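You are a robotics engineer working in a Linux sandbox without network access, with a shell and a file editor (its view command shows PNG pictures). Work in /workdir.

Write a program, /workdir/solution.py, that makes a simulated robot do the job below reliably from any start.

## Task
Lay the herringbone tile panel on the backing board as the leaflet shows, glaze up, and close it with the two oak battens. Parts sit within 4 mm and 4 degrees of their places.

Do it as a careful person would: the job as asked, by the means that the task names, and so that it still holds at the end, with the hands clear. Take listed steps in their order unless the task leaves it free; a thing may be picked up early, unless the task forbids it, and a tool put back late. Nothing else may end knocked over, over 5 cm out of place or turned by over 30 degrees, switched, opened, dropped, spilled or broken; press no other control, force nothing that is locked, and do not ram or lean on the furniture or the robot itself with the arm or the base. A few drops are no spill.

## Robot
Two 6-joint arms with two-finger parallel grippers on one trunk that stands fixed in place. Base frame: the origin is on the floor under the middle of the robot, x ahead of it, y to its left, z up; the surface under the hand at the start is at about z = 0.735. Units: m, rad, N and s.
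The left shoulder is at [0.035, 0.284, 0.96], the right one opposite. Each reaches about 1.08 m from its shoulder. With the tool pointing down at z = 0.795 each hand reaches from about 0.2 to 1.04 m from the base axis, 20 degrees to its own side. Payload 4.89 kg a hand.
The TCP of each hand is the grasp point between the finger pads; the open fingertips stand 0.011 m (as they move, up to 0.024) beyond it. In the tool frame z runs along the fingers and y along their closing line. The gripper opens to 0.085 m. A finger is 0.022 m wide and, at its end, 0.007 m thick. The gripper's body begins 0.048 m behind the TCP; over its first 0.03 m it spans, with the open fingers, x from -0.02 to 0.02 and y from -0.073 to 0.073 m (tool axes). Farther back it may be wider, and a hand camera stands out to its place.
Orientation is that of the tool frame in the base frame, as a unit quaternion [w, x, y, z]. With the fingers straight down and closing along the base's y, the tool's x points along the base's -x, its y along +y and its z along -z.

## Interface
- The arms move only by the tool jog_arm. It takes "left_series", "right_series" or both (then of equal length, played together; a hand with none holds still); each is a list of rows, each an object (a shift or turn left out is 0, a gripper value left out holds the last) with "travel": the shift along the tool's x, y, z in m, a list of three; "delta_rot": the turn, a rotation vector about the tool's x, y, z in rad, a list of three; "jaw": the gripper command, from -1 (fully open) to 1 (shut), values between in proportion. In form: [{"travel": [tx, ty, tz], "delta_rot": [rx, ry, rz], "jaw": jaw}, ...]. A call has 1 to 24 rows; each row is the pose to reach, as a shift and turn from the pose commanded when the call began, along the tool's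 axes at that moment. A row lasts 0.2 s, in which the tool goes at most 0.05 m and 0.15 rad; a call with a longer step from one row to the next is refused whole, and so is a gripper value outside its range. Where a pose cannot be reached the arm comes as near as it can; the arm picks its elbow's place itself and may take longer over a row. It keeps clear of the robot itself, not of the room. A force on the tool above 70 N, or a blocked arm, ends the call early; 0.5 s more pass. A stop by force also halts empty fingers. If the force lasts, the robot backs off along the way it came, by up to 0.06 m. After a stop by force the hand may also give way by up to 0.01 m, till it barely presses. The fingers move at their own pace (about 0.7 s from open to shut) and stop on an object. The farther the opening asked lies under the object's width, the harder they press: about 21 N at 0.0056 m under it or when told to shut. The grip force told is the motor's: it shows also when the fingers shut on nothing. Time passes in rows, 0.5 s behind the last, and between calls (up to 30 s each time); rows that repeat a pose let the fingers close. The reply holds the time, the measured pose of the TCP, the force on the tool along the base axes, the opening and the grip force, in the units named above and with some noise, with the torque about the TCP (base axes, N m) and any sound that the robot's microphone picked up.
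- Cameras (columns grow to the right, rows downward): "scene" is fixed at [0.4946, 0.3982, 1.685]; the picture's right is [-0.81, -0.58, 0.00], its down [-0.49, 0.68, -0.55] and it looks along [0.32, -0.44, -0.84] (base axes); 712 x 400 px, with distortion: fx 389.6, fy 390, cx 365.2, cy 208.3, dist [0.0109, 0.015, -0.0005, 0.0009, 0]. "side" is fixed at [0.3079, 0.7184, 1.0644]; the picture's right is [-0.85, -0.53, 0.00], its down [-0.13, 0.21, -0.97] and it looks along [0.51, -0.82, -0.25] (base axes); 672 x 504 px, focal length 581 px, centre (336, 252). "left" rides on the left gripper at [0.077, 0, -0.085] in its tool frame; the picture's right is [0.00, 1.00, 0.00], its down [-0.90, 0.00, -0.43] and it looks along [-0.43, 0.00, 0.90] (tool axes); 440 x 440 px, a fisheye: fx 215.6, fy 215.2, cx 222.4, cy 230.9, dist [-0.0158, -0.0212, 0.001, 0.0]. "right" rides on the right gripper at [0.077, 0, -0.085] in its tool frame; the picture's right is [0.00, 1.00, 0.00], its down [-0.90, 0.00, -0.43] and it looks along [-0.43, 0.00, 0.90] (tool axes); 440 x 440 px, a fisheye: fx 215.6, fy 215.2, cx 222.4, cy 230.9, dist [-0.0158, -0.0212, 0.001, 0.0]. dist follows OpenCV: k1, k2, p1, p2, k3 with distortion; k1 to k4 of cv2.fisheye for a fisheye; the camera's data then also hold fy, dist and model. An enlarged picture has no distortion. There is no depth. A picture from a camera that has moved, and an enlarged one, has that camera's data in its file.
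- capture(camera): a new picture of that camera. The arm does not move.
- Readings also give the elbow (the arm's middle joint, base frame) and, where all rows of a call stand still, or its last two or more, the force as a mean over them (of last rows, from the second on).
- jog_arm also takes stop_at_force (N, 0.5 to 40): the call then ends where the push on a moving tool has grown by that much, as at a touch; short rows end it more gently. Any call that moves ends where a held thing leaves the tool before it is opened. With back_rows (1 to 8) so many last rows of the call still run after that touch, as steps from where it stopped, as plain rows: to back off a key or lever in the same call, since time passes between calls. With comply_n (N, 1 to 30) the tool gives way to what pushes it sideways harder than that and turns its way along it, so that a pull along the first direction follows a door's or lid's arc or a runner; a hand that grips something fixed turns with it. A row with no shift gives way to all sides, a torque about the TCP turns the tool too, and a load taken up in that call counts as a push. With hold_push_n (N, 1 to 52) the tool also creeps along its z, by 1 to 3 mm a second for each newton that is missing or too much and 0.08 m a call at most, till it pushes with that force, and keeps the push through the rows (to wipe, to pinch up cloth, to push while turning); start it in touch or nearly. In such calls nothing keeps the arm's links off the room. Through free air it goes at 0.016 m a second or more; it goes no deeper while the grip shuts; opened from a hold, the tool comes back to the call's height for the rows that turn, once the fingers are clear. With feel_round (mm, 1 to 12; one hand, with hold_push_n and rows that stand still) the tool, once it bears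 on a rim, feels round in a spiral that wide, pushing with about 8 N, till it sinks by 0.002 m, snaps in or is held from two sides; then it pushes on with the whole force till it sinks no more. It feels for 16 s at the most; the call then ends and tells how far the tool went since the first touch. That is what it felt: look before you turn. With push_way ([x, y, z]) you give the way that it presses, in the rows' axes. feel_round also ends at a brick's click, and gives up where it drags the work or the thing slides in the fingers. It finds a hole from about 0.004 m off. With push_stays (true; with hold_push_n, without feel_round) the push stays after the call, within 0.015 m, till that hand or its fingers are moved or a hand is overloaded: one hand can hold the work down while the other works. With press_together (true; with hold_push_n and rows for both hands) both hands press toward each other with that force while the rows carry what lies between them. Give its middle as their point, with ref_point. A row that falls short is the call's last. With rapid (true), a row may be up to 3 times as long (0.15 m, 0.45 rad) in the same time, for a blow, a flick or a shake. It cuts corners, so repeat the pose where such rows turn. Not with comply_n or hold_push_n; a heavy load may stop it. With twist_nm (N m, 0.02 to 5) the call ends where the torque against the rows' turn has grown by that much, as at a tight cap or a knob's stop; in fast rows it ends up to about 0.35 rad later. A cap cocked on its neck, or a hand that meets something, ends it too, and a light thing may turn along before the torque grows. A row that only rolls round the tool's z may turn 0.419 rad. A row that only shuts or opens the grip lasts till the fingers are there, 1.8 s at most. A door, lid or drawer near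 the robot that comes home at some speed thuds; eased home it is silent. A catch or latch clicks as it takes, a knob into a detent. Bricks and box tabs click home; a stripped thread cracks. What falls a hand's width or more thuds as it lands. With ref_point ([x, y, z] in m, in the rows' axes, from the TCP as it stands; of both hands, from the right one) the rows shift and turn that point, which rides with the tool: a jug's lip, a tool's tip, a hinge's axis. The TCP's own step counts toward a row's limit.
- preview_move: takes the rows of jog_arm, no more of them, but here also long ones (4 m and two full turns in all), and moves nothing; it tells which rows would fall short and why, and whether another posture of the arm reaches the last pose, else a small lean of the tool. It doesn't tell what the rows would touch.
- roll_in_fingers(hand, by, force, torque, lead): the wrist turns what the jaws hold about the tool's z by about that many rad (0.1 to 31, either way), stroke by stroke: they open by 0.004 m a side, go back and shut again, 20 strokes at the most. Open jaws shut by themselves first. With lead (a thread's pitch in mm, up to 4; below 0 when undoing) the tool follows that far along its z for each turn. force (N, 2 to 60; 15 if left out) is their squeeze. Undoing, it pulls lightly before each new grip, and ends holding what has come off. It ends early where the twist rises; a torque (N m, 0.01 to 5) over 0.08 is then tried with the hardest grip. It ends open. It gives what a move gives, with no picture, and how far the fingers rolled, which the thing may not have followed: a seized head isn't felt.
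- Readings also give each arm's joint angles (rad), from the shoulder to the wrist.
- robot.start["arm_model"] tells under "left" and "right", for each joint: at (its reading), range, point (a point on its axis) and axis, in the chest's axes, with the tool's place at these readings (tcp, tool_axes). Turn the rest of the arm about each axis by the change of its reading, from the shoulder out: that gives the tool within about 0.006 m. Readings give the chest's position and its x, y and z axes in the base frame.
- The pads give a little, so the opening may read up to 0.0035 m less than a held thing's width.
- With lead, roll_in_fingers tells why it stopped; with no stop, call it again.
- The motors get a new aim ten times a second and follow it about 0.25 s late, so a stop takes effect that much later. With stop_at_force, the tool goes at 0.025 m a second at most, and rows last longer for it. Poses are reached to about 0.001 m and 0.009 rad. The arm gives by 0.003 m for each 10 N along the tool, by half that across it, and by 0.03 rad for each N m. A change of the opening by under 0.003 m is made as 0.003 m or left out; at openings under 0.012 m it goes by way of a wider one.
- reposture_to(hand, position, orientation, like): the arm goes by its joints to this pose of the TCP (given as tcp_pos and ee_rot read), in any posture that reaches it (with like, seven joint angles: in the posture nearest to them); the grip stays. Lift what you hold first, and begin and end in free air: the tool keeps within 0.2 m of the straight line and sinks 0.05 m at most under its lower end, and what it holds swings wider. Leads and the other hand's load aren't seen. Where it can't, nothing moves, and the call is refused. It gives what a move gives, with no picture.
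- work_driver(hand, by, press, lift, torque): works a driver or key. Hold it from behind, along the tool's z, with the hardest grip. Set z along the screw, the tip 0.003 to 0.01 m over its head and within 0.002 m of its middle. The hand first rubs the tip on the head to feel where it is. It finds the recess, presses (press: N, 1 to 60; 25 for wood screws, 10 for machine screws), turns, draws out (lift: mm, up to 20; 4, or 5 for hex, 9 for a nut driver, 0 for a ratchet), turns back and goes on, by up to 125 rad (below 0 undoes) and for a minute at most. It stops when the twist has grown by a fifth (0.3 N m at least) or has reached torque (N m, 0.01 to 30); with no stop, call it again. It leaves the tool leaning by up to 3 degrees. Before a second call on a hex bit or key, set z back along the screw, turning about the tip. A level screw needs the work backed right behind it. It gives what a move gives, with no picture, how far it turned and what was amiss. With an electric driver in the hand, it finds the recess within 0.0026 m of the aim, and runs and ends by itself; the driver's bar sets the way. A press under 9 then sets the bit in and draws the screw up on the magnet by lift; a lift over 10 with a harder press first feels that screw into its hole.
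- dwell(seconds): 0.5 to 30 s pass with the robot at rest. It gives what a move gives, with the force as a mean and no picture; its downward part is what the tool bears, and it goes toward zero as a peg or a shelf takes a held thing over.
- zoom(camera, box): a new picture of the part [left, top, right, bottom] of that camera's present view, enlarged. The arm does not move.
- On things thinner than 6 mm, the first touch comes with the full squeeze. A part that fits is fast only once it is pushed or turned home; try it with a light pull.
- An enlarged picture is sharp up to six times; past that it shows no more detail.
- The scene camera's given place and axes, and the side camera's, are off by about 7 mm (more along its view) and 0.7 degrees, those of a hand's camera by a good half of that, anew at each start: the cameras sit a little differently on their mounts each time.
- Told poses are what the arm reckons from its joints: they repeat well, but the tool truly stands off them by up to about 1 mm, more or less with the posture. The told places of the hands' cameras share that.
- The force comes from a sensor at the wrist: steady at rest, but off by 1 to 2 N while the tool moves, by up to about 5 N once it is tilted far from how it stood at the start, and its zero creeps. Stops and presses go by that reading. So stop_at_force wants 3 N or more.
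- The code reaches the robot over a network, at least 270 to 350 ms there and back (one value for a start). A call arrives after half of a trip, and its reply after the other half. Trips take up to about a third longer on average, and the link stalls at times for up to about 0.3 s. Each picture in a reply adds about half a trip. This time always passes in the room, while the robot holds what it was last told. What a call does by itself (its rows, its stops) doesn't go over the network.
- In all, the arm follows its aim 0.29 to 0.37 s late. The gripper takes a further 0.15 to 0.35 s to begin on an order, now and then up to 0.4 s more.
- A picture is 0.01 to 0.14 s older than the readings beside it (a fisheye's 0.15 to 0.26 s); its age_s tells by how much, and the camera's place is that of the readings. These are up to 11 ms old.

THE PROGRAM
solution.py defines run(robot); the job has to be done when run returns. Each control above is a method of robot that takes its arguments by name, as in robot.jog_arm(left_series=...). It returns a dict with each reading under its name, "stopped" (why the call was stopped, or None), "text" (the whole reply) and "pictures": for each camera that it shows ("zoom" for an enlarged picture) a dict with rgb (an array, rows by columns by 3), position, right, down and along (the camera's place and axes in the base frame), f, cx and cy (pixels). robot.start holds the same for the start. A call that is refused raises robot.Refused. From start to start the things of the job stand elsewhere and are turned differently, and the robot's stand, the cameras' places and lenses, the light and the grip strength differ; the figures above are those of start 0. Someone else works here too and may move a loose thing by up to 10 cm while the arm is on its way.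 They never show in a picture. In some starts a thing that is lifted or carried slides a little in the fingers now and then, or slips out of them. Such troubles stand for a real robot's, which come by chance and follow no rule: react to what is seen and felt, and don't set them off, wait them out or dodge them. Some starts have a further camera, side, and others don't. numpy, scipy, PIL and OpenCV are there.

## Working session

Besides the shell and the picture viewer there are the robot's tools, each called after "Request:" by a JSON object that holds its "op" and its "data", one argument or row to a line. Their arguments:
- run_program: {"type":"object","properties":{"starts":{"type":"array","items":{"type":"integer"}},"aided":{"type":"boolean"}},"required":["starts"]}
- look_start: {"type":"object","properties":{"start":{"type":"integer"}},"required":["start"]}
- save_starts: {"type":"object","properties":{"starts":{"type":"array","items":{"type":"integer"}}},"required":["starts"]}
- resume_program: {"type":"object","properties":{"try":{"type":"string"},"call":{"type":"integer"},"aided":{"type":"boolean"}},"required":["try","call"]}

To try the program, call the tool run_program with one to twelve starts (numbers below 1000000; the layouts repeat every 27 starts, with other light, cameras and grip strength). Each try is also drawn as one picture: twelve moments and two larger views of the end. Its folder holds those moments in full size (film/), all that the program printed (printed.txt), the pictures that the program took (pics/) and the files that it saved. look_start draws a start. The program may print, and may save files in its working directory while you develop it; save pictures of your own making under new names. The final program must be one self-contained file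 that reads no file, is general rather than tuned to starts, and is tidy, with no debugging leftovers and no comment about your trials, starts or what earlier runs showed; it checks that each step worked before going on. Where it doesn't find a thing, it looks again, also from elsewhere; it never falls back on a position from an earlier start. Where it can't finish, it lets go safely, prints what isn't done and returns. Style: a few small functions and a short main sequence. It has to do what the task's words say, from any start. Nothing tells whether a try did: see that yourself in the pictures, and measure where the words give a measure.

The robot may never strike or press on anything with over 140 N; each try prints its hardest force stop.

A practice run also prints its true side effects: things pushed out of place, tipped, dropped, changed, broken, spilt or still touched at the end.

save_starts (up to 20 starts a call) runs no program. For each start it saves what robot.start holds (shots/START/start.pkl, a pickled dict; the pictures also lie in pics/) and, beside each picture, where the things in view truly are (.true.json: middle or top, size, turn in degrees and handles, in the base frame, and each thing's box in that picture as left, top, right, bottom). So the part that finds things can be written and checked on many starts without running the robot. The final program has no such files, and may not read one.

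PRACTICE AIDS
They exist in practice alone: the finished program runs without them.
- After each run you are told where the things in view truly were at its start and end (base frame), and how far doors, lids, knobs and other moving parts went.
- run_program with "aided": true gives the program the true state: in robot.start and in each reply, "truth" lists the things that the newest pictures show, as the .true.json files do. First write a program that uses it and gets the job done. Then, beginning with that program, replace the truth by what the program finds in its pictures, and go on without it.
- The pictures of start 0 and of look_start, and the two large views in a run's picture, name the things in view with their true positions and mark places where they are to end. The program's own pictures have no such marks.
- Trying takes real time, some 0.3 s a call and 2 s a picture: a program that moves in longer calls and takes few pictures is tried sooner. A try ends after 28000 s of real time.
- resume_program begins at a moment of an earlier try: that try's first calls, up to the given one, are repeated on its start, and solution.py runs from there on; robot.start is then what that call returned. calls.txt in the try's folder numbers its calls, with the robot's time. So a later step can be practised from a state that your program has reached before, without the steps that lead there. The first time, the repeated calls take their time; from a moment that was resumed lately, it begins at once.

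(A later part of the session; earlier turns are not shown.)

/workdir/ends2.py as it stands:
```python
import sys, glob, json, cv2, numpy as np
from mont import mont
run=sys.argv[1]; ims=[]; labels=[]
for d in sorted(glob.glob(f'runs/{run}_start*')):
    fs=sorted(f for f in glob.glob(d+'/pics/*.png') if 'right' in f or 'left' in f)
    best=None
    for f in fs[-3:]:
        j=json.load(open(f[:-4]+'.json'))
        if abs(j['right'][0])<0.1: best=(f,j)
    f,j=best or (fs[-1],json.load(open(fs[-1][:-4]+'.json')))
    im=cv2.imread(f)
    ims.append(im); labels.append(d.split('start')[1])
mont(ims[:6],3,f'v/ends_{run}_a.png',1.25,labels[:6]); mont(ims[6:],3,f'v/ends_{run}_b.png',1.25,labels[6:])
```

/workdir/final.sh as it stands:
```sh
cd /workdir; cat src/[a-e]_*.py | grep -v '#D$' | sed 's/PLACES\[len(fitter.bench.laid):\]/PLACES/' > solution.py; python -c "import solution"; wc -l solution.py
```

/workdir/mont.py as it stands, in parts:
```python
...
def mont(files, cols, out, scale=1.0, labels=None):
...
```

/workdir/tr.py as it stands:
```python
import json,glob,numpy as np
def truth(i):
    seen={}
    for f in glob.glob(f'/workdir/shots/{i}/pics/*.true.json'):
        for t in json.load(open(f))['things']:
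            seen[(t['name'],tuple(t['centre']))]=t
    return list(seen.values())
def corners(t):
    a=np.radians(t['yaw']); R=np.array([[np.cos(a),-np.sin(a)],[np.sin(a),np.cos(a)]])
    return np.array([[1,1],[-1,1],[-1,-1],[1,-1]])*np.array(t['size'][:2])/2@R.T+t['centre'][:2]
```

Request:
{"op": "resume_program", "data": {
  "try": "021_start157",
  "call": 261
}}

```text
start 157: the program ran to its end; ended at 1408 s after 379 calls; force stops 0; side effects: none; picture: runs/023_start157/film.png
truly, at the start (base frame, m): long cream tile middle [0.703, 0.123, 0.744], turned -3.0 degrees; long cream tile middle [0.689, -0.34, 0.744], turned 25.0 degrees; long cream tile middle [0.69, 0.187, 0.744], turned 0.0 degrees; long green tile middle [0.83, -0.486, 0.744], turned -89.0 degrees; long green tile middle [0.665, 0.257, 0.744], turned -176.0 degrees; long green tile middle [0.705, -0.484, 0.744], turned 125.0 degrees; long green tile middle [0.839, 0.118, 0.744], turned 0.0 degrees; short cream tile middle [0.826, -0.312, 0.744], turned 0.0 degrees; short cream tile middle [0.84, 0.183, 0.744], turned -9.0 degrees; short green tile middle [0.848, -0.377, 0.744], turned -3.0 degrees; short green tile middle [0.841, 0.258, 0.744], turned 2.0 degrees; square cream tile middle [0.929, -0.504, 0.744], turned -16.0 degrees; square cream tile middle [1.025, -0.456, 0.744], turned 116.0 degrees; square cream tile middle [0.91, -0.312, 0.744], turned 11.0 degrees; square cream tile middle [0.963, 0.196, 0.744], turned -114.0 degrees; square green tile middle [0.977, -0.335, 0.744], turned 158.0 degrees
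truly, at the end (base frame, m): long cream tile middle [0.851, -0.093, 0.758], turned 0.0 degrees; long cream tile middle [0.891, -0.133, 0.758], turned 0.0 degrees; long cream tile middle [0.812, -0.053, 0.758], turned 0.0 degrees; long green tile middle [0.891, -0.014, 0.758], turned -90.0 degrees; long green tile middle [0.812, -0.175, 0.758], turned -89.0 degrees; long green tile middle [0.931, -0.053, 0.758], turned 90.0 degrees; long green tile middle [0.771, -0.134, 0.758], turned -91.0 degrees; short cream tile middle [0.791, -0.013, 0.758], turned 0.0 degrees; short cream tile middle [0.911, -0.173, 0.758], turned 0.0 degrees; short green tile middle [0.851, -0.193, 0.758], turned -89.0 degrees; short green tile middle [0.851, 0.006, 0.758], turned 90.0 degrees; square cream tile middle [0.771, 0.026, 0.758], turned 0.0 degrees; square cream tile middle [0.772, -0.214, 0.758], turned 90.0 degrees; square cream tile middle [0.931, 0.026, 0.758], turned 0.0 degrees; square cream tile middle [0.931, -0.214, 0.758], turned 180.0 degrees; square green tile middle [0.891, -0.214, 0.758], turned 90.0 degrees
Counter()
```

```bash
cd /workdir; grep -v '   pic\|^ *[0-9.]* *\(right\|left\) ' runs/023_start157/log.txt | grep -n 'FALLEN\|CARRY\|held\|PLACE\|found\|MISHAP\|INSPECT\|PRESSED' | head -14 | cut -c1-170; grep 'INSPECT\|PRESSED' runs/023_start157/log.txt | cut -c1-100; sh final.sh; md5sum solution.py; diff runs/021_start157/solution.py solution.py; rm -rf src_v7; cp -r src src_v7; python plan_test.py 0 2>&1 | tail -3 | cut -c1-200
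```

```text
4: 611.0 c4 FALLEN ('cream', 12) [ 723.3 -262.4  377.8] 0.7507 [-260.2   -6.2]
5: 611.0 c4 PLACE 7 ('cream', 12)
6: 611.0 c4 CARRY right ('cream', 12) [ 723.3 -262.4  377.8] -> [ 720.3 -304.2    0. ] 0.735
8: 615.5 c6 FALLEN ('cream', 12) [ 723.4 -263.   376.8] 0.7497 [-240.7   -2.9]
9: 615.5 c6 found ('cream', 12) [ 0.1 -0.6] 0.08
15: 629.1 c12 held [0.8 0.3 0.3] rise -1.3 pitch -0.249 [0.8 1.  0.7]
20: 638.1 c16 CARRY right ('cream', 12) [689.8 186.6  -3.3] -> [804.7 -68.7  -0.9] 0.749
22: 641.7 c18 found ('cream', 12) [-0.7 -0.1] 0.08
28: 658.0 c24 held [-0.3  0.   5.8] rise -0.8 pitch 0.013 [0.9 1.  0.9]
44: 680.7 c37 PLACE 8 ('cream', 12)
45: 680.7 c37 CARRY right ('cream', 12) [702.3 122.9 -48.3] -> [ 844.3 -108.9    0.9] 0.749
47: 683.5 c39 found ('cream', 12) [-0.1 -0.2] 0.08
53: 699.6 c45 held [-0.3  0.2  1.4] rise -1.2 pitch 0.014 [0.9 1.  0.8]
78: 735.9 c65 PLACE 9 ('cream', 12)
1353.6 c353 PRESSED [-0.5 -0.5]
1395.9 c373 PRESSED [-0.6 -0.4]
1400.5 c376 INSPECT [0, 11]
1402.8 c378 INSPECT []
1221 solution.py
3ac5d77ecfaf9af71419fb5497ea417d  solution.py
84a85,89
>     def peak(self):
>         """The height of its higher end."""
>         return self.top + abs(self.tilt[0]) * self.box[3] / 2
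> 
>     @property
630c635
<         return fixed + [part.box for part in self.loose if part is not without and part.top > z]
---
>         return fixed + [part.box for part in self.loose if part is not without and part.peak > z]
687,688c692,693
<         """Whether nothing else is known to be where a part seems to be."""
<         return clearance(part.box, self.above(part.top - 0.006)) > -0.005
---
>         """Whether nothing else is known to be where a part seems to be, except what it may lean on."""
>         return clearance(part.box, self.above(part.peak - 0.006)) > -0.005
24 -0.15 1s R5 R R L R R R R R R !d!hdhR R dhR R R R dR PrPr
25 -0.05 1s hL3 R6 L R L dR L R R L9 R dhR dR dhR R L dR PrPr
26 -0.15 1s R5 R R R R R R R R R hR dhR !hdhR R hR hR dR PrPr
```

Request:
{"op": "run_program", "data": {
  "starts": [158,159,160,161,162,163,164,165,166,167,168,169]
}}

```text
start 158: the program ran to its end; ended at 1265 s after 548 calls; force stops 0; side effects: none; picture: runs/024_start158/film.png
truly, at the start (base frame, m): long cream tile middle [0.689, 0.162, 0.744], turned 10.0 degrees; long cream tile middle [0.688, -0.255, 0.744], turned 3.0 degrees; long cream tile middle [0.663, 0.229, 0.744], turned -1.0 degrees; long green tile middle [0.671, -0.319, 0.744], turned 6.0 degrees; long green tile middle [0.657, 0.302, 0.744], turned 0.0 degrees; long green tile middle [0.643, -0.442, 0.744], turned -103.0 degrees; long green tile middle [0.839, 0.168, 0.744], turned 0.0 degrees; short cream tile middle [0.817, -0.248, 0.744], turned 176.0 degrees; short cream tile middle [1.027, 0.192, 0.744], turned 93.0 degrees; short green tile middle [0.808, -0.314, 0.744], turned -1.0 degrees; short green tile middle [0.803, 0.31, 0.744], turned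 -13.0 degrees; square cream tile middle [0.781, -0.399, 0.744], turned 41.0 degrees; square cream tile middle [1.03, -0.303, 0.744], turned 75.0 degrees; square cream tile middle [0.956, -0.269, 0.744], turned -59.0 degrees; square cream tile middle [0.983, 0.284, 0.744], turned 103.0 degrees; square green tile middle [0.959, -0.345, 0.744], turned -93.0 degrees
truly, at the end (base frame, m): long cream tile middle [0.891, -0.083, 0.758], turned 0.0 degrees; long cream tile middle [0.851, -0.044, 0.758], turned 0.0 degrees; long cream tile middle [0.811, -0.004, 0.758], turned 0.0 degrees; long green tile middle [0.671, -0.319, 0.744], turned 6.0 degrees; long green tile middle [0.891, 0.036, 0.758], turned 90.0 degrees; long green tile middle [0.931, -0.004, 0.758], turned -90.0 degrees; long green tile middle [0.811, -0.123, 0.758], turned -90.0 degrees; short cream tile middle [0.792, 0.036, 0.758], turned 180.0 degrees; short cream tile middle [0.911, -0.123, 0.758], turned -180.0 degrees; short green tile middle [0.851, -0.144, 0.758], turned -90.0 degrees; short green tile middle [0.852, 0.056, 0.758], turned -90.0 degrees; square cream tile middle [0.931, 0.076, 0.758], turned -90.0 degrees; square cream tile middle [1.03, -0.303, 0.744], turned 75.0 degrees; square cream tile middle [0.772, 0.076, 0.758], turned -90.0 degrees; square cream tile middle [0.931, -0.164, 0.758], turned -180.0 degrees; square green tile middle [0.891, -0.164, 0.758], turned 180.0 degrees
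Not done, as no way was found to fetch a part. Still to lay: green 12 cm, cream 4 cm, oak 20 cm, oak 30 cm

start 159: the program ran to its end; ended at 1261 s after 581 calls; force stops 0; side effects: none; picture: runs/024_start159/film.png
truly, at the start (base frame, m): long cream tile middle [0.676, 0.065, 0.744], turned 6.0 degrees; long cream tile middle [0.656, -0.362, 0.744], turned 0.0 degrees; long cream tile middle [0.666, 0.151, 0.744], turned -1.0 degrees; long green tile middle [0.69, -0.424, 0.744], turned -2.0 degrees; long green tile middle [0.657, 0.227, 0.744], turned 1.0 degrees; long green tile middle [0.662, -0.524, 0.744], turned -27.0 degrees; long green tile middle [0.818, 0.07, 0.744], turned 5.0 degrees; short cream tile middle [0.882, -0.392, 0.744], turned 77.0 degrees; short cream tile middle [1.042, 0.158, 0.744], turned 85.0 degrees; short green tile middle [0.858, -0.585, 0.744], turned 95.0 degrees; short green tile middle [0.802, 0.205, 0.744], turned -120.0 degrees; square cream tile middle [1.083, -0.451, 0.744], turned 85.0 degrees; square cream tile middle [0.956, -0.436, 0.744], turned -5.0 degrees; square cream tile middle [0.803, -0.479, 0.744], turned -91.0 degrees; square cream tile middle [0.958, 0.154, 0.744], turned -138.0 degrees; square green tile middle [0.956, -0.368, 0.744], turned 2.0 degrees
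truly, at the end (base frame, m): long cream tile middle [0.891, -0.183, 0.758], turned 0.0 degrees; long cream tile middle [0.812, -0.103, 0.758], turned 0.0 degrees; long cream tile middle [0.85, -0.143, 0.758], turned 0.0 degrees; long green tile middle [0.812, -0.225, 0.758], turned -89.0 degrees; long green tile middle [0.931, -0.103, 0.758], turned 90.0 degrees; long green tile middle [0.891, -0.064, 0.758], turned -90.0 degrees; long green tile middle [0.771, -0.184, 0.758], turned 92.0 degrees; short cream tile middle [0.791, -0.064, 0.758], turned 0.0 degrees; short cream tile middle [0.911, -0.223, 0.758], turned -180.0 degrees; short green tile middle [0.852, -0.244, 0.758], turned 91.0 degrees; short green tile middle [0.851, -0.044, 0.758], turned -90.0 degrees; square cream tile middle [0.771, -0.264, 0.758], turned 90.0 degrees; square cream tile middle [0.772, -0.024, 0.758], turned 0.0 degrees; square cream tile middle [0.931, -0.024, 0.758], turned -90.0 degrees; square cream tile middle [0.931, -0.265, 0.758], turned -180.0 degrees; square green tile middle [0.892, -0.263, 0.758], turned 90.0 degrees

start 160: the program ran to its end; ended at 1367 s after 621 calls; force stops 0; side effects: none; picture: runs/024_start160/film.png
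truly, at the start (base frame, m): long cream tile middle [0.639, 0.168, 0.744], turned 92.0 degrees; long cream tile middle [0.699, -0.253, 0.744], turned -7.0 degrees; long cream tile middle [0.836, 0.312, 0.744], turned 179.0 degrees; long green tile middle [0.7, -0.325, 0.744], turned 4.0 degrees; long green tile middle [0.645, 0.32, 0.744], turned -174.0 degrees; long green tile middle [0.714, -0.389, 0.744], turned 1.0 degrees; long green tile middle [0.828, 0.169, 0.744], turned -1.0 degrees; short cream tile middle [0.847, -0.269, 0.744], turned -173.0 degrees; short cream tile middle [0.749, 0.233, 0.744], turned -7.0 degrees; short green tile middle [0.838, -0.34, 0.744], turned -166.0 degrees; short green tile middle [0.962, 0.176, 0.744], turned 102.0 degrees; square cream tile middle [0.683, -0.453, 0.744], turned -160.0 degrees; square cream tile middle [1.112, -0.295, 0.744], turned -164.0 degrees; square cream tile middle [0.963, -0.25, 0.744], turned 94.0 degrees; square cream tile middle [1.066, 0.297, 0.744], turned 2.0 degrees; square green tile middle [1.007, -0.364, 0.744], turned 16.0 degrees
truly, at the end (base frame, m): long cream tile middle [0.812, -0.003, 0.758], turned 180.0 degrees; long cream tile middle [0.85, -0.044, 0.758], turned 0.0 degrees; long cream tile middle [0.891, -0.083, 0.758], turned 180.0 degrees; long green tile middle [0.931, -0.004, 0.758], turned 90.0 degrees; long green tile middle [0.891, 0.036, 0.758], turned -90.0 degrees; long green tile middle [0.812, -0.124, 0.758], turned 90.0 degrees; long green tile middle [0.771, -0.084, 0.758], turned -89.0 degrees; short cream tile middle [0.911, -0.123, 0.758], turned 180.0 degrees; short cream tile middle [0.792, 0.036, 0.758], turned 0.0 degrees; short green tile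 middle [0.852, 0.056, 0.758], turned -90.0 degrees; short green tile middle [0.851, -0.144, 0.758], turned 90.0 degrees; square cream tile middle [0.931, 0.076, 0.758], turned 90.0 degrees; square cream tile middle [0.771, -0.164, 0.758], turned 180.0 degrees; square cream tile middle [0.772, 0.076, 0.758], turned 90.0 degrees; square cream tile middle [0.931, -0.164, 0.758], turned -90.0 degrees; square green tile middle [0.891, -0.164, 0.758], turned 90.0 degrees

start 161: the program ran to its end; ended at 1520 s after 689 calls; force stops 0; side effects: none; picture: runs/024_start161/film.png
truly, at the start (base frame, m): long cream tile middle [0.671, 0.07, 0.744], turned 2.0 degrees; long cream tile middle [0.684, -0.368, 0.744], turned 0.0 degrees; long cream tile middle [0.663, 0.14, 0.744], turned -1.0 degrees; long green tile middle [0.671, -0.446, 0.744], turned 12.0 degrees; long green tile middle [0.722, 0.21, 0.744], turned -8.0 degrees; long green tile middle [0.667, -0.514, 0.744], turned 0.0 degrees; long green tile middle [0.837, 0.069, 0.744], turned -3.0 degrees; short cream tile middle [0.826, -0.36, 0.744], turned 2.0 degrees; short cream tile middle [0.904, 0.133, 0.744], turned -2.0 degrees; short green tile middle [0.803, -0.428, 0.744], turned -2.0 degrees; short green tile middle [0.877, 0.194, 0.744], turned 175.0 degrees; square cream tile middle [0.78, -0.51, 0.744], turned -104.0 degrees; square cream tile middle [1.034, -0.364, 0.744], turned 18.0 degrees; square cream tile middle [0.956, -0.42, 0.744], turned -80.0 degrees; square cream tile middle [1.002, 0.102, 0.744], turned -131.0 degrees; square green tile middle [0.89, -0.432, 0.744], turned 141.0 degrees
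truly, at the end (base frame, m): long cream tile middle [0.851, -0.144, 0.758], turned 0.0 degrees; long cream tile middle [0.891, -0.183, 0.758], turned 0.0 degrees; long cream tile middle [0.811, -0.103, 0.758], turned 0.0 degrees; long green tile middle [0.891, -0.064, 0.758], turned 90.0 degrees; long green tile middle [0.812, -0.223, 0.758], turned 90.0 degrees; long green tile middle [0.931, -0.104, 0.758], turned -90.0 degrees; long green tile middle [0.771, -0.184, 0.758], turned 90.0 degrees; short cream tile middle [0.792, -0.064, 0.758], turned 0.0 degrees; short cream tile middle [0.911, -0.223, 0.758], turned 0.0 degrees; short green tile middle [0.852, -0.044, 0.758], turned -90.0 degrees; short green tile middle [0.851, -0.244, 0.758], turned 90.0 degrees; square cream tile middle [0.931, -0.024, 0.758], turned -90.0 degrees; square cream tile middle [0.772, -0.264, 0.758], turned 0.0 degrees; square cream tile middle [0.772, -0.024, 0.758], turned -90.0 degrees; square cream tile middle [0.931, -0.264, 0.758], turned -180.0 degrees; square green tile middle [0.812, -0.024, 0.758], turned -180.0 degrees
Looking again, as the fingers did not get the part.
Looking again, as the part slipped out of the fingers.
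Looking again, as the part slipped out of the fingers.
Looking again, as the part slipped out of the fingers.

start 162: the program ran to its end; ended at 1417 s after 625 calls; force stops 0; side effects: none; picture: runs/024_start162/film.png
truly, at the start (base frame, m): long cream tile middle [0.819, 0.122, 0.744], turned 1.0 degrees; long cream tile middle [0.661, -0.32, 0.744], turned 0.0 degrees; long cream tile middle [0.678, 0.196, 0.744], turned 4.0 degrees; long green tile middle [0.697, -0.387, 0.744], turned -5.0 degrees; long green tile middle [0.683, 0.267, 0.744], turned -3.0 degrees; long green tile middle [0.665, -0.494, 0.744], turned 21.0 degrees; long green tile middle [0.982, 0.219, 0.744], turned -69.0 degrees; short cream tile middle [0.822, -0.303, 0.744], turned 1.0 degrees; short cream tile middle [0.633, 0.108, 0.744], turned -81.0 degrees; short green tile middle [0.825, -0.418, 0.744], turned -10.0 degrees; short green tile middle [0.819, 0.256, 0.744], turned -23.0 degrees; square cream tile middle [1.086, -0.371, 0.744], turned -100.0 degrees; square cream tile middle [0.926, -0.433, 0.744], turned -105.0 degrees; square cream tile middle [0.898, -0.338, 0.744], turned -94.0 degrees; square cream tile middle [0.878, 0.184, 0.744], turned 4.0 degrees; square green tile middle [0.976, -0.343, 0.744], turned 71.0 degrees
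truly, at the end (base frame, m): long cream tile middle [0.891, -0.133, 0.758], turned 0.0 degrees; long cream tile middle [0.81, -0.054, 0.758], turned 0.0 degrees; long cream tile middle [0.851, -0.094, 0.758], turned 0.0 degrees; long green tile middle [0.892, -0.014, 0.758], turned -90.0 degrees; long green tile middle [0.81, -0.174, 0.758], turned -89.0 degrees; long green tile middle [0.931, -0.054, 0.758], turned 90.0 degrees; long green tile middle [0.77, -0.134, 0.758], turned -90.0 degrees; short cream tile middle [0.911, -0.174, 0.758], turned 0.0 degrees; short cream tile middle [0.792, -0.014, 0.758], turned 0.0 degrees; short green tile middle [0.851, -0.193, 0.758], turned -90.0 degrees; short green tile middle [0.851, 0.006, 0.758], turned -90.0 degrees; square cream tile middle [0.771, -0.214, 0.758], turned -90.0 degrees; square cream tile middle [0.931, -0.214, 0.758], turned -180.0 degrees; square cream tile middle [0.771, 0.026, 0.758], turned -90.0 degrees; square cream tile middle [0.931, 0.026, 0.758], turned 90.0 degrees; square green tile middle [0.891, -0.214, 0.758], turned 0.0 degrees
Looking again, as the fingers did not get the part.
Looking again, as the part slipped out of the fingers.
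Looking again, as the part slipped out of the fingers.

start 163: the program ran to its end; ended at 1289 s after 594 calls; force stops 0; side effects: none; picture: runs/024_start163/film.png
truly, at the start (base frame, m): long cream tile middle [0.686, 0.275, 0.744], turned -6.0 degrees; long cream tile middle [0.634, -0.106, 0.744], turned -87.0 degrees; long cream tile middle [0.669, 0.347, 0.744], turned 2.0 degrees; long green tile middle [0.686, -0.225, 0.744], turned -1.0 degrees; long green tile middle [0.692, 0.414, 0.744], turned 3.0 degrees; long green tile middle [0.688, -0.326, 0.744], turned -77.0 degrees; long green tile middle [0.839, 0.273, 0.744], turned -6.0 degrees; short cream tile middle [0.872, -0.159, 0.744], turned -7.0 degrees; short cream tile middle [0.801, 0.34, 0.744], turned -4.0 degrees; short green tile middle [0.985, -0.212, 0.744], turned 85.0 degrees; short green tile middle [0.829, 0.412, 0.744], turned -1.0 degrees; square cream tile middle [0.833, -0.297, 0.744], turned 17.0 degrees; square cream tile middle [0.922, -0.228, 0.744], turned -98.0 degrees; square cream tile middle [0.739, -0.163, 0.744], turned -70.0 degrees; square cream tile middle [1.081, 0.272, 0.744], turned -153.0 degrees; square green tile middle [0.937, -0.299, 0.744], turned 14.0 degrees
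truly, at the end (base frame, m): long cream tile middle [0.891, 0.017, 0.758], turned 0.0 degrees; long cream tile middle [0.811, 0.097, 0.758], turned 0.0 degrees; long cream tile middle [0.851, 0.057, 0.758], turned 0.0 degrees; long green tile middle [0.931, 0.097, 0.758], turned -90.0 degrees; long green tile middle [0.891, 0.136, 0.758], turned 90.0 degrees; long green tile middle [0.812, -0.024, 0.758], turned -90.0 degrees; long green tile middle [0.772, 0.016, 0.758], turned -89.0 degrees; short cream tile middle [0.791, 0.137, 0.758], turned 0.0 degrees; short cream tile middle [0.911, -0.022, 0.758], turned 0.0 degrees; short green tile middle [0.852, -0.043, 0.758], turned 91.0 degrees; short green tile middle [0.851, 0.156, 0.758], turned -90.0 degrees; square cream tile middle [0.772, 0.176, 0.758], turned 0.0 degrees; square cream tile middle [0.931, -0.062, 0.758], turned -180.0 degrees; square cream tile middle [0.931, 0.176, 0.758], turned -90.0 degrees; square cream tile middle [0.772, -0.064, 0.758], turned -180.0 degrees; square green tile middle [0.892, -0.063, 0.758], turned 90.0 degrees
Looking again, as the fingers did not get the part.

start 164: the program ran to its end; ended at 1402 s after 625 calls; force stops 0; side effects: none; picture: runs/024_start164/film.png
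truly, at the start (base frame, m): long cream tile middle [0.737, 0.175, 0.744], turned -1.0 degrees; long cream tile middle [0.66, -0.256, 0.744], turned 0.0 degrees; long cream tile middle [0.66, 0.243, 0.744], turned 6.0 degrees; long green tile middle [0.664, -0.354, 0.744], turned -7.0 degrees; long green tile middle [0.692, 0.313, 0.744], turned -4.0 degrees; long green tile middle [0.724, -0.446, 0.744], turned -167.0 degrees; long green tile middle [0.911, 0.156, 0.744], turned 3.0 degrees; short cream tile middle [1.049, -0.312, 0.744], turned 94.0 degrees; short cream tile middle [0.878, 0.249, 0.744], turned -29.0 degrees; short green tile middle [0.813, -0.339, 0.744], turned -11.0 degrees; short green tile middle [0.91, 0.326, 0.744], turned 3.0 degrees; square cream tile middle [0.867, -0.449, 0.744], turned 20.0 degrees; square cream tile middle [0.961, -0.261, 0.744], turned -104.0 degrees; square cream tile middle [0.769, -0.266, 0.744], turned -89.0 degrees; square cream tile middle [1.075, 0.274, 0.744], turned -32.0 degrees; square green tile middle [0.983, -0.329, 0.744], turned 5.0 degrees
truly, at the end (base frame, m): long cream tile middle [0.891, -0.083, 0.758], turned 0.0 degrees; long cream tile middle [0.851, -0.043, 0.758], turned 0.0 degrees; long cream tile middle [0.812, -0.003, 0.758], turned 0.0 degrees; long green tile middle [0.931, -0.004, 0.758], turned -90.0 degrees; long green tile middle [0.891, 0.036, 0.758], turned -90.0 degrees; long green tile middle [0.811, -0.124, 0.758], turned -90.0 degrees; long green tile middle [0.772, -0.084, 0.758], turned 90.0 degrees; short cream tile middle [0.911, -0.124, 0.758], turned -180.0 degrees; short cream tile middle [0.791, 0.036, 0.758], turned 0.0 degrees; short green tile middle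 [0.852, 0.056, 0.758], turned -90.0 degrees; short green tile middle [0.851, -0.144, 0.758], turned -90.0 degrees; square cream tile middle [0.772, 0.076, 0.758], turned 0.0 degrees; square cream tile middle [0.931, -0.164, 0.758], turned -180.0 degrees; square cream tile middle [0.931, 0.076, 0.758], turned 0.0 degrees; square cream tile middle [0.771, -0.164, 0.758], turned 0.0 degrees; square green tile middle [0.812, 0.076, 0.758], turned 0.0 degrees
Looking again, as the part is not where it was.

start 165: the program ran to its end; ended at 1271 s after 588 calls; force stops 0; side effects: none; picture: runs/024_start165/film.png
truly, at the start (base frame, m): long cream tile middle [0.68, 0.117, 0.744], turned -4.0 degrees; long cream tile middle [0.689, -0.316, 0.744], turned -3.0 degrees; long cream tile middle [0.645, 0.193, 0.744], turned -174.0 degrees; long green tile middle [0.702, -0.384, 0.744], turned 2.0 degrees; long green tile middle [0.69, 0.269, 0.744], turned 7.0 degrees; long green tile middle [0.699, -0.464, 0.744], turned -4.0 degrees; long green tile middle [0.862, 0.113, 0.744], turned -168.0 degrees; short cream tile middle [0.84, -0.315, 0.744], turned -8.0 degrees; short cream tile middle [0.796, 0.195, 0.744], turned 10.0 degrees; short green tile middle [0.845, -0.395, 0.744], turned 17.0 degrees; short green tile middle [0.834, 0.261, 0.744], turned -3.0 degrees; square cream tile middle [0.804, -0.469, 0.744], turned -112.0 degrees; square cream tile middle [1.021, -0.407, 0.744], turned 2.0 degrees; square cream tile middle [0.943, -0.421, 0.744], turned -33.0 degrees; square cream tile middle [0.975, 0.186, 0.744], turned -147.0 degrees; square green tile middle [0.937, -0.332, 0.744], turned -47.0 degrees
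truly, at the end (base frame, m): long cream tile middle [0.851, -0.094, 0.758], turned 0.0 degrees; long cream tile middle [0.891, -0.133, 0.758], turned 0.0 degrees; long cream tile middle [0.81, -0.054, 0.758], turned 180.0 degrees; long green tile middle [0.891, -0.014, 0.758], turned 90.0 degrees; long green tile middle [0.812, -0.174, 0.758], turned 90.0 degrees; long green tile middle [0.931, -0.054, 0.758], turned -90.0 degrees; long green tile middle [0.772, -0.134, 0.758], turned -89.0 degrees; short cream tile middle [0.911, -0.174, 0.758], turned 0.0 degrees; short cream tile middle [0.79, -0.014, 0.758], turned 0.0 degrees; short green tile middle [0.851, -0.194, 0.758], turned 91.0 degrees; short green tile middle [0.851, 0.006, 0.758], turned -90.0 degrees; square cream tile middle [0.931, 0.026, 0.758], turned -90.0 degrees; square cream tile middle [0.771, -0.214, 0.758], turned 0.0 degrees; square cream tile middle [0.772, 0.026, 0.758], turned 0.0 degrees; square cream tile middle [0.931, -0.214, 0.758], turned -90.0 degrees; square green tile middle [0.891, -0.214, 0.758], turned 0.0 degrees

start 166: the program ran to its end; ended at 1268 s after 576 calls; force stops 0; side effects: none; picture: runs/024_start166/film.png
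truly, at the start (base frame, m): long cream tile middle [0.733, 0.174, 0.744], turned -8.0 degrees; long cream tile middle [0.706, -0.263, 0.744], turned 3.0 degrees; long cream tile middle [0.692, 0.24, 0.744], turned 0.0 degrees; long green tile middle [0.667, -0.336, 0.744], turned 1.0 degrees; long green tile middle [0.689, 0.305, 0.744], turned 4.0 degrees; long green tile middle [0.671, -0.446, 0.744], turned -42.0 degrees; long green tile middle [0.938, 0.17, 0.744], turned -17.0 degrees; short cream tile middle [0.798, -0.388, 0.744], turned -91.0 degrees; short cream tile middle [0.816, 0.243, 0.744], turned 1.0 degrees; short green tile middle [0.991, -0.328, 0.744], turned 136.0 degrees; short green tile middle [0.825, 0.312, 0.744], turned -3.0 degrees; square cream tile middle [0.888, -0.42, 0.744], turned 95.0 degrees; square cream tile middle [0.878, -0.337, 0.744], turned -89.0 degrees; square cream tile middle [0.809, -0.302, 0.744], turned -166.0 degrees; square cream tile middle [0.918, 0.258, 0.744], turned 101.0 degrees; square green tile middle [0.881, -0.256, 0.744], turned -91.0 degrees
truly, at the end (base frame, m): long cream tile middle [0.891, -0.083, 0.758], turned 0.0 degrees; long cream tile middle [0.851, -0.044, 0.758], turned 0.0 degrees; long cream tile middle [0.81, -0.004, 0.758], turned 0.0 degrees; long green tile middle [0.931, -0.004, 0.758], turned 90.0 degrees; long green tile middle [0.891, 0.036, 0.758], turned 90.0 degrees; long green tile middle [0.812, -0.125, 0.758], turned -89.0 degrees; long green tile middle [0.771, -0.084, 0.758], turned -89.0 degrees; short cream tile middle [0.792, 0.036, 0.758], turned 180.0 degrees; short cream tile middle [0.911, -0.124, 0.758], turned 0.0 degrees; short green tile middle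 [0.852, -0.144, 0.758], turned 91.0 degrees; short green tile middle [0.851, 0.056, 0.758], turned -90.0 degrees; square cream tile middle [0.771, -0.164, 0.758], turned 90.0 degrees; square cream tile middle [0.931, -0.164, 0.758], turned 0.0 degrees; square cream tile middle [0.772, 0.076, 0.758], turned 180.0 degrees; square cream tile middle [0.931, 0.076, 0.758], turned 180.0 degrees; square green tile middle [0.812, 0.076, 0.758], turned -90.0 degrees
Looking again, as the fingers did not get the part.

start 167: the program ran to its end; ended at 1292 s after 578 calls; force stops 0; side effects: none; picture: runs/024_start167/film.png
truly, at the start (base frame, m): long cream tile middle [0.676, 0.174, 0.744], turned -5.0 degrees; long cream tile middle [0.752, -0.256, 0.744], turned -15.0 degrees; long cream tile middle [0.694, 0.247, 0.744], turned -5.0 degrees; long green tile middle [0.727, -0.328, 0.744], turned -1.0 degrees; long green tile middle [0.66, 0.312, 0.744], turned -5.0 degrees; long green tile middle [0.657, -0.425, 0.744], turned -96.0 degrees; long green tile middle [0.848, 0.168, 0.744], turned 0.0 degrees; short cream tile middle [0.849, -0.369, 0.744], turned -1.0 degrees; short cream tile middle [0.963, 0.277, 0.744], turned 73.0 degrees; short green tile middle [0.883, -0.262, 0.744], turned 16.0 degrees; short green tile middle [0.868, 0.307, 0.744], turned 0.0 degrees; square cream tile middle [0.813, -0.43, 0.744], turned 171.0 degrees; square cream tile middle [0.891, -0.448, 0.744], turned 135.0 degrees; square cream tile middle [0.988, -0.401, 0.744], turned -174.0 degrees; square cream tile middle [0.808, 0.248, 0.744], turned -179.0 degrees; square green tile middle [0.736, -0.432, 0.744], turned 178.0 degrees
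truly, at the end (base frame, m): long cream tile middle [0.811, -0.003, 0.758], turned 0.0 degrees; long cream tile middle [0.851, -0.043, 0.758], turned 0.0 degrees; long cream tile middle [0.891, -0.083, 0.758], turned 0.0 degrees; long green tile middle [0.811, -0.125, 0.758], turned -90.0 degrees; long green tile middle [0.891, 0.036, 0.758], turned -90.0 degrees; long green tile middle [0.931, -0.004, 0.758], turned -90.0 degrees; long green tile middle [0.771, -0.083, 0.758], turned -90.0 degrees; short cream tile middle [0.792, 0.036, 0.758], turned 0.0 degrees; short cream tile middle [0.911, -0.124, 0.758], turned 0.0 degrees; short green tile middle [0.851, -0.144, 0.758], turned 90.0 degrees; short green tile middle [0.852, 0.056, 0.758], turned 90.0 degrees; square cream tile middle [0.771, 0.076, 0.758], turned 180.0 degrees; square cream tile middle [0.931, -0.164, 0.758], turned -180.0 degrees; square cream tile middle [0.771, -0.164, 0.758], turned -180.0 degrees; square cream tile middle [0.931, 0.076, 0.758], turned -90.0 degrees; square green tile middle [0.811, 0.076, 0.758], turned -180.0 degrees

start 168: the program ran to its end; ended at 1309 s after 606 calls; force stops 0; side effects: none; picture: runs/024_start168/film.png
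truly, at the start (base frame, m): long cream tile middle [0.68, 0.168, 0.744], turned -5.0 degrees; long cream tile middle [0.704, -0.263, 0.744], turned 3.0 degrees; long cream tile middle [0.676, 0.235, 0.744], turned 3.0 degrees; long green tile middle [0.666, -0.332, 0.744], turned -7.0 degrees; long green tile middle [0.695, 0.316, 0.744], turned 10.0 degrees; long green tile middle [0.669, -0.424, 0.744], turned -2.0 degrees; long green tile middle [0.839, 0.168, 0.744], turned 0.0 degrees; short cream tile middle [0.819, -0.258, 0.744], turned 0.0 degrees; short cream tile middle [0.859, 0.233, 0.744], turned 175.0 degrees; short green tile middle [0.831, -0.317, 0.744], turned 5.0 degrees; short green tile middle [0.981, 0.192, 0.744], turned -76.0 degrees; square cream tile middle [0.806, -0.382, 0.744], turned -94.0 degrees; square cream tile middle [0.883, -0.4, 0.744], turned -103.0 degrees; square cream tile middle [1.017, -0.334, 0.744], turned 130.0 degrees; square cream tile middle [1.067, 0.284, 0.744], turned 71.0 degrees; square green tile middle [0.938, -0.27, 0.744], turned -39.0 degrees
truly, at the end (base frame, m): long cream tile middle [0.851, -0.044, 0.758], turned 0.0 degrees; long cream tile middle [0.891, -0.083, 0.758], turned 0.0 degrees; long cream tile middle [0.81, -0.004, 0.758], turned 0.0 degrees; long green tile middle [0.931, -0.004, 0.758], turned -90.0 degrees; long green tile middle [0.891, 0.036, 0.758], turned 90.0 degrees; long green tile middle [0.812, -0.125, 0.758], turned -89.0 degrees; long green tile middle [0.77, -0.083, 0.758], turned -90.0 degrees; short cream tile middle [0.792, 0.036, 0.758], turned 0.0 degrees; short cream tile middle [0.911, -0.123, 0.758], turned -180.0 degrees; short green tile middle [0.852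, 0.056, 0.758], turned 90.0 degrees; short green tile middle [0.851, -0.144, 0.758], turned -89.0 degrees; square cream tile middle [0.931, 0.076, 0.758], turned 180.0 degrees; square cream tile middle [0.772, 0.076, 0.758], turned -90.0 degrees; square cream tile middle [0.931, -0.164, 0.758], turned -180.0 degrees; square cream tile middle [0.772, -0.164, 0.758], turned 0.0 degrees; square green tile middle [0.891, -0.163, 0.758], turned -90.0 degrees

start 169: the program ran to its end; ended at 1352 s after 645 calls; force stops 0; side effects: none; picture: runs/024_start169/film.png
truly, at the start (base frame, m): long cream tile middle [0.67, 0.263, 0.744], turned -1.0 degrees; long cream tile middle [0.662, -0.163, 0.744], turned 11.0 degrees; long cream tile middle [0.687, 0.344, 0.744], turned 176.0 degrees; long green tile middle [0.921, -0.211, 0.744], turned -78.0 degrees; long green tile middle [0.758, 0.413, 0.744], turned 8.0 degrees; long green tile middle [0.638, -0.283, 0.744], turned -111.0 degrees; long green tile middle [0.839, 0.268, 0.744], turned 0.0 degrees; short cream tile middle [0.819, -0.158, 0.744], turned 0.0 degrees; short cream tile middle [0.807, 0.326, 0.744], turned -4.0 degrees; short green tile middle [0.62, -0.08, 0.744], turned 178.0 degrees; short green tile middle [0.867, 0.416, 0.744], turned 81.0 degrees; square cream tile middle [0.825, -0.34, 0.744], turned -117.0 degrees; square cream tile middle [0.936, -0.338, 0.744], turned -34.0 degrees; square cream tile middle [0.825, -0.265, 0.744], turned -147.0 degrees; square cream tile middle [1.074, 0.375, 0.744], turned 150.0 degrees; square green tile middle [0.748, -0.24, 0.744], turned -23.0 degrees
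truly, at the end (base frame, m): long cream tile middle [0.851, 0.057, 0.758], turned 0.0 degrees; long cream tile middle [0.812, 0.097, 0.758], turned 0.0 degrees; long cream tile middle [0.891, 0.018, 0.758], turned -180.0 degrees; long green tile middle [0.771, 0.016, 0.758], turned -89.0 degrees; long green tile middle [0.931, 0.097, 0.758], turned 90.0 degrees; long green tile middle [0.812, -0.023, 0.758], turned -90.0 degrees; long green tile middle [0.892, 0.137, 0.758], turned -90.0 degrees; short cream tile middle [0.911, -0.022, 0.758], turned 0.0 degrees; short cream tile middle [0.791, 0.137, 0.758], turned 0.0 degrees; short green tile middle [0.851, 0.157, 0.758], turned 90.0 degrees; short green tile middle [0.852, -0.043, 0.758], turned 91.0 degrees; square cream tile middle [0.772, 0.176, 0.758], turned -90.0 degrees; square cream tile middle [0.931, -0.063, 0.758], turned -90.0 degrees; square cream tile middle [0.931, 0.177, 0.758], turned -180.0 degrees; square cream tile middle [0.772, -0.063, 0.758], turned -180.0 degrees; square green tile middle [0.811, 0.177, 0.758], turned 0.0 degrees
```

```bash
cd /workdir; python ends2.py 024; python - <<'E'
import cv2,glob
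from mont import mont
mont(['v/ends_024_a.png','v/ends_024_b.png'],1,'v/ends_024.png',0.62)
fs=sorted(glob.glob('runs/024_start158/pics/*.png'))
print([f.split('/')[-1][:-4] for f in fs[3:28]])
mont(fs[-8:],4,'v/f158.png',0.8,[f.split('/')[-1][:3] for f in fs[-8:]])
E
```

```text
['000_side', '003_right', '006_right', '008_right', '011_right', '013_right', '015_right', '020_right', '023_right', '025_right', '029_right', '033_left', '036_left', '038_left', '041_left', '043_left', '047_left', '049_left', '052_left', '056_left', '059_left', '065_right', '073_right', '084_left', '092_left']
```

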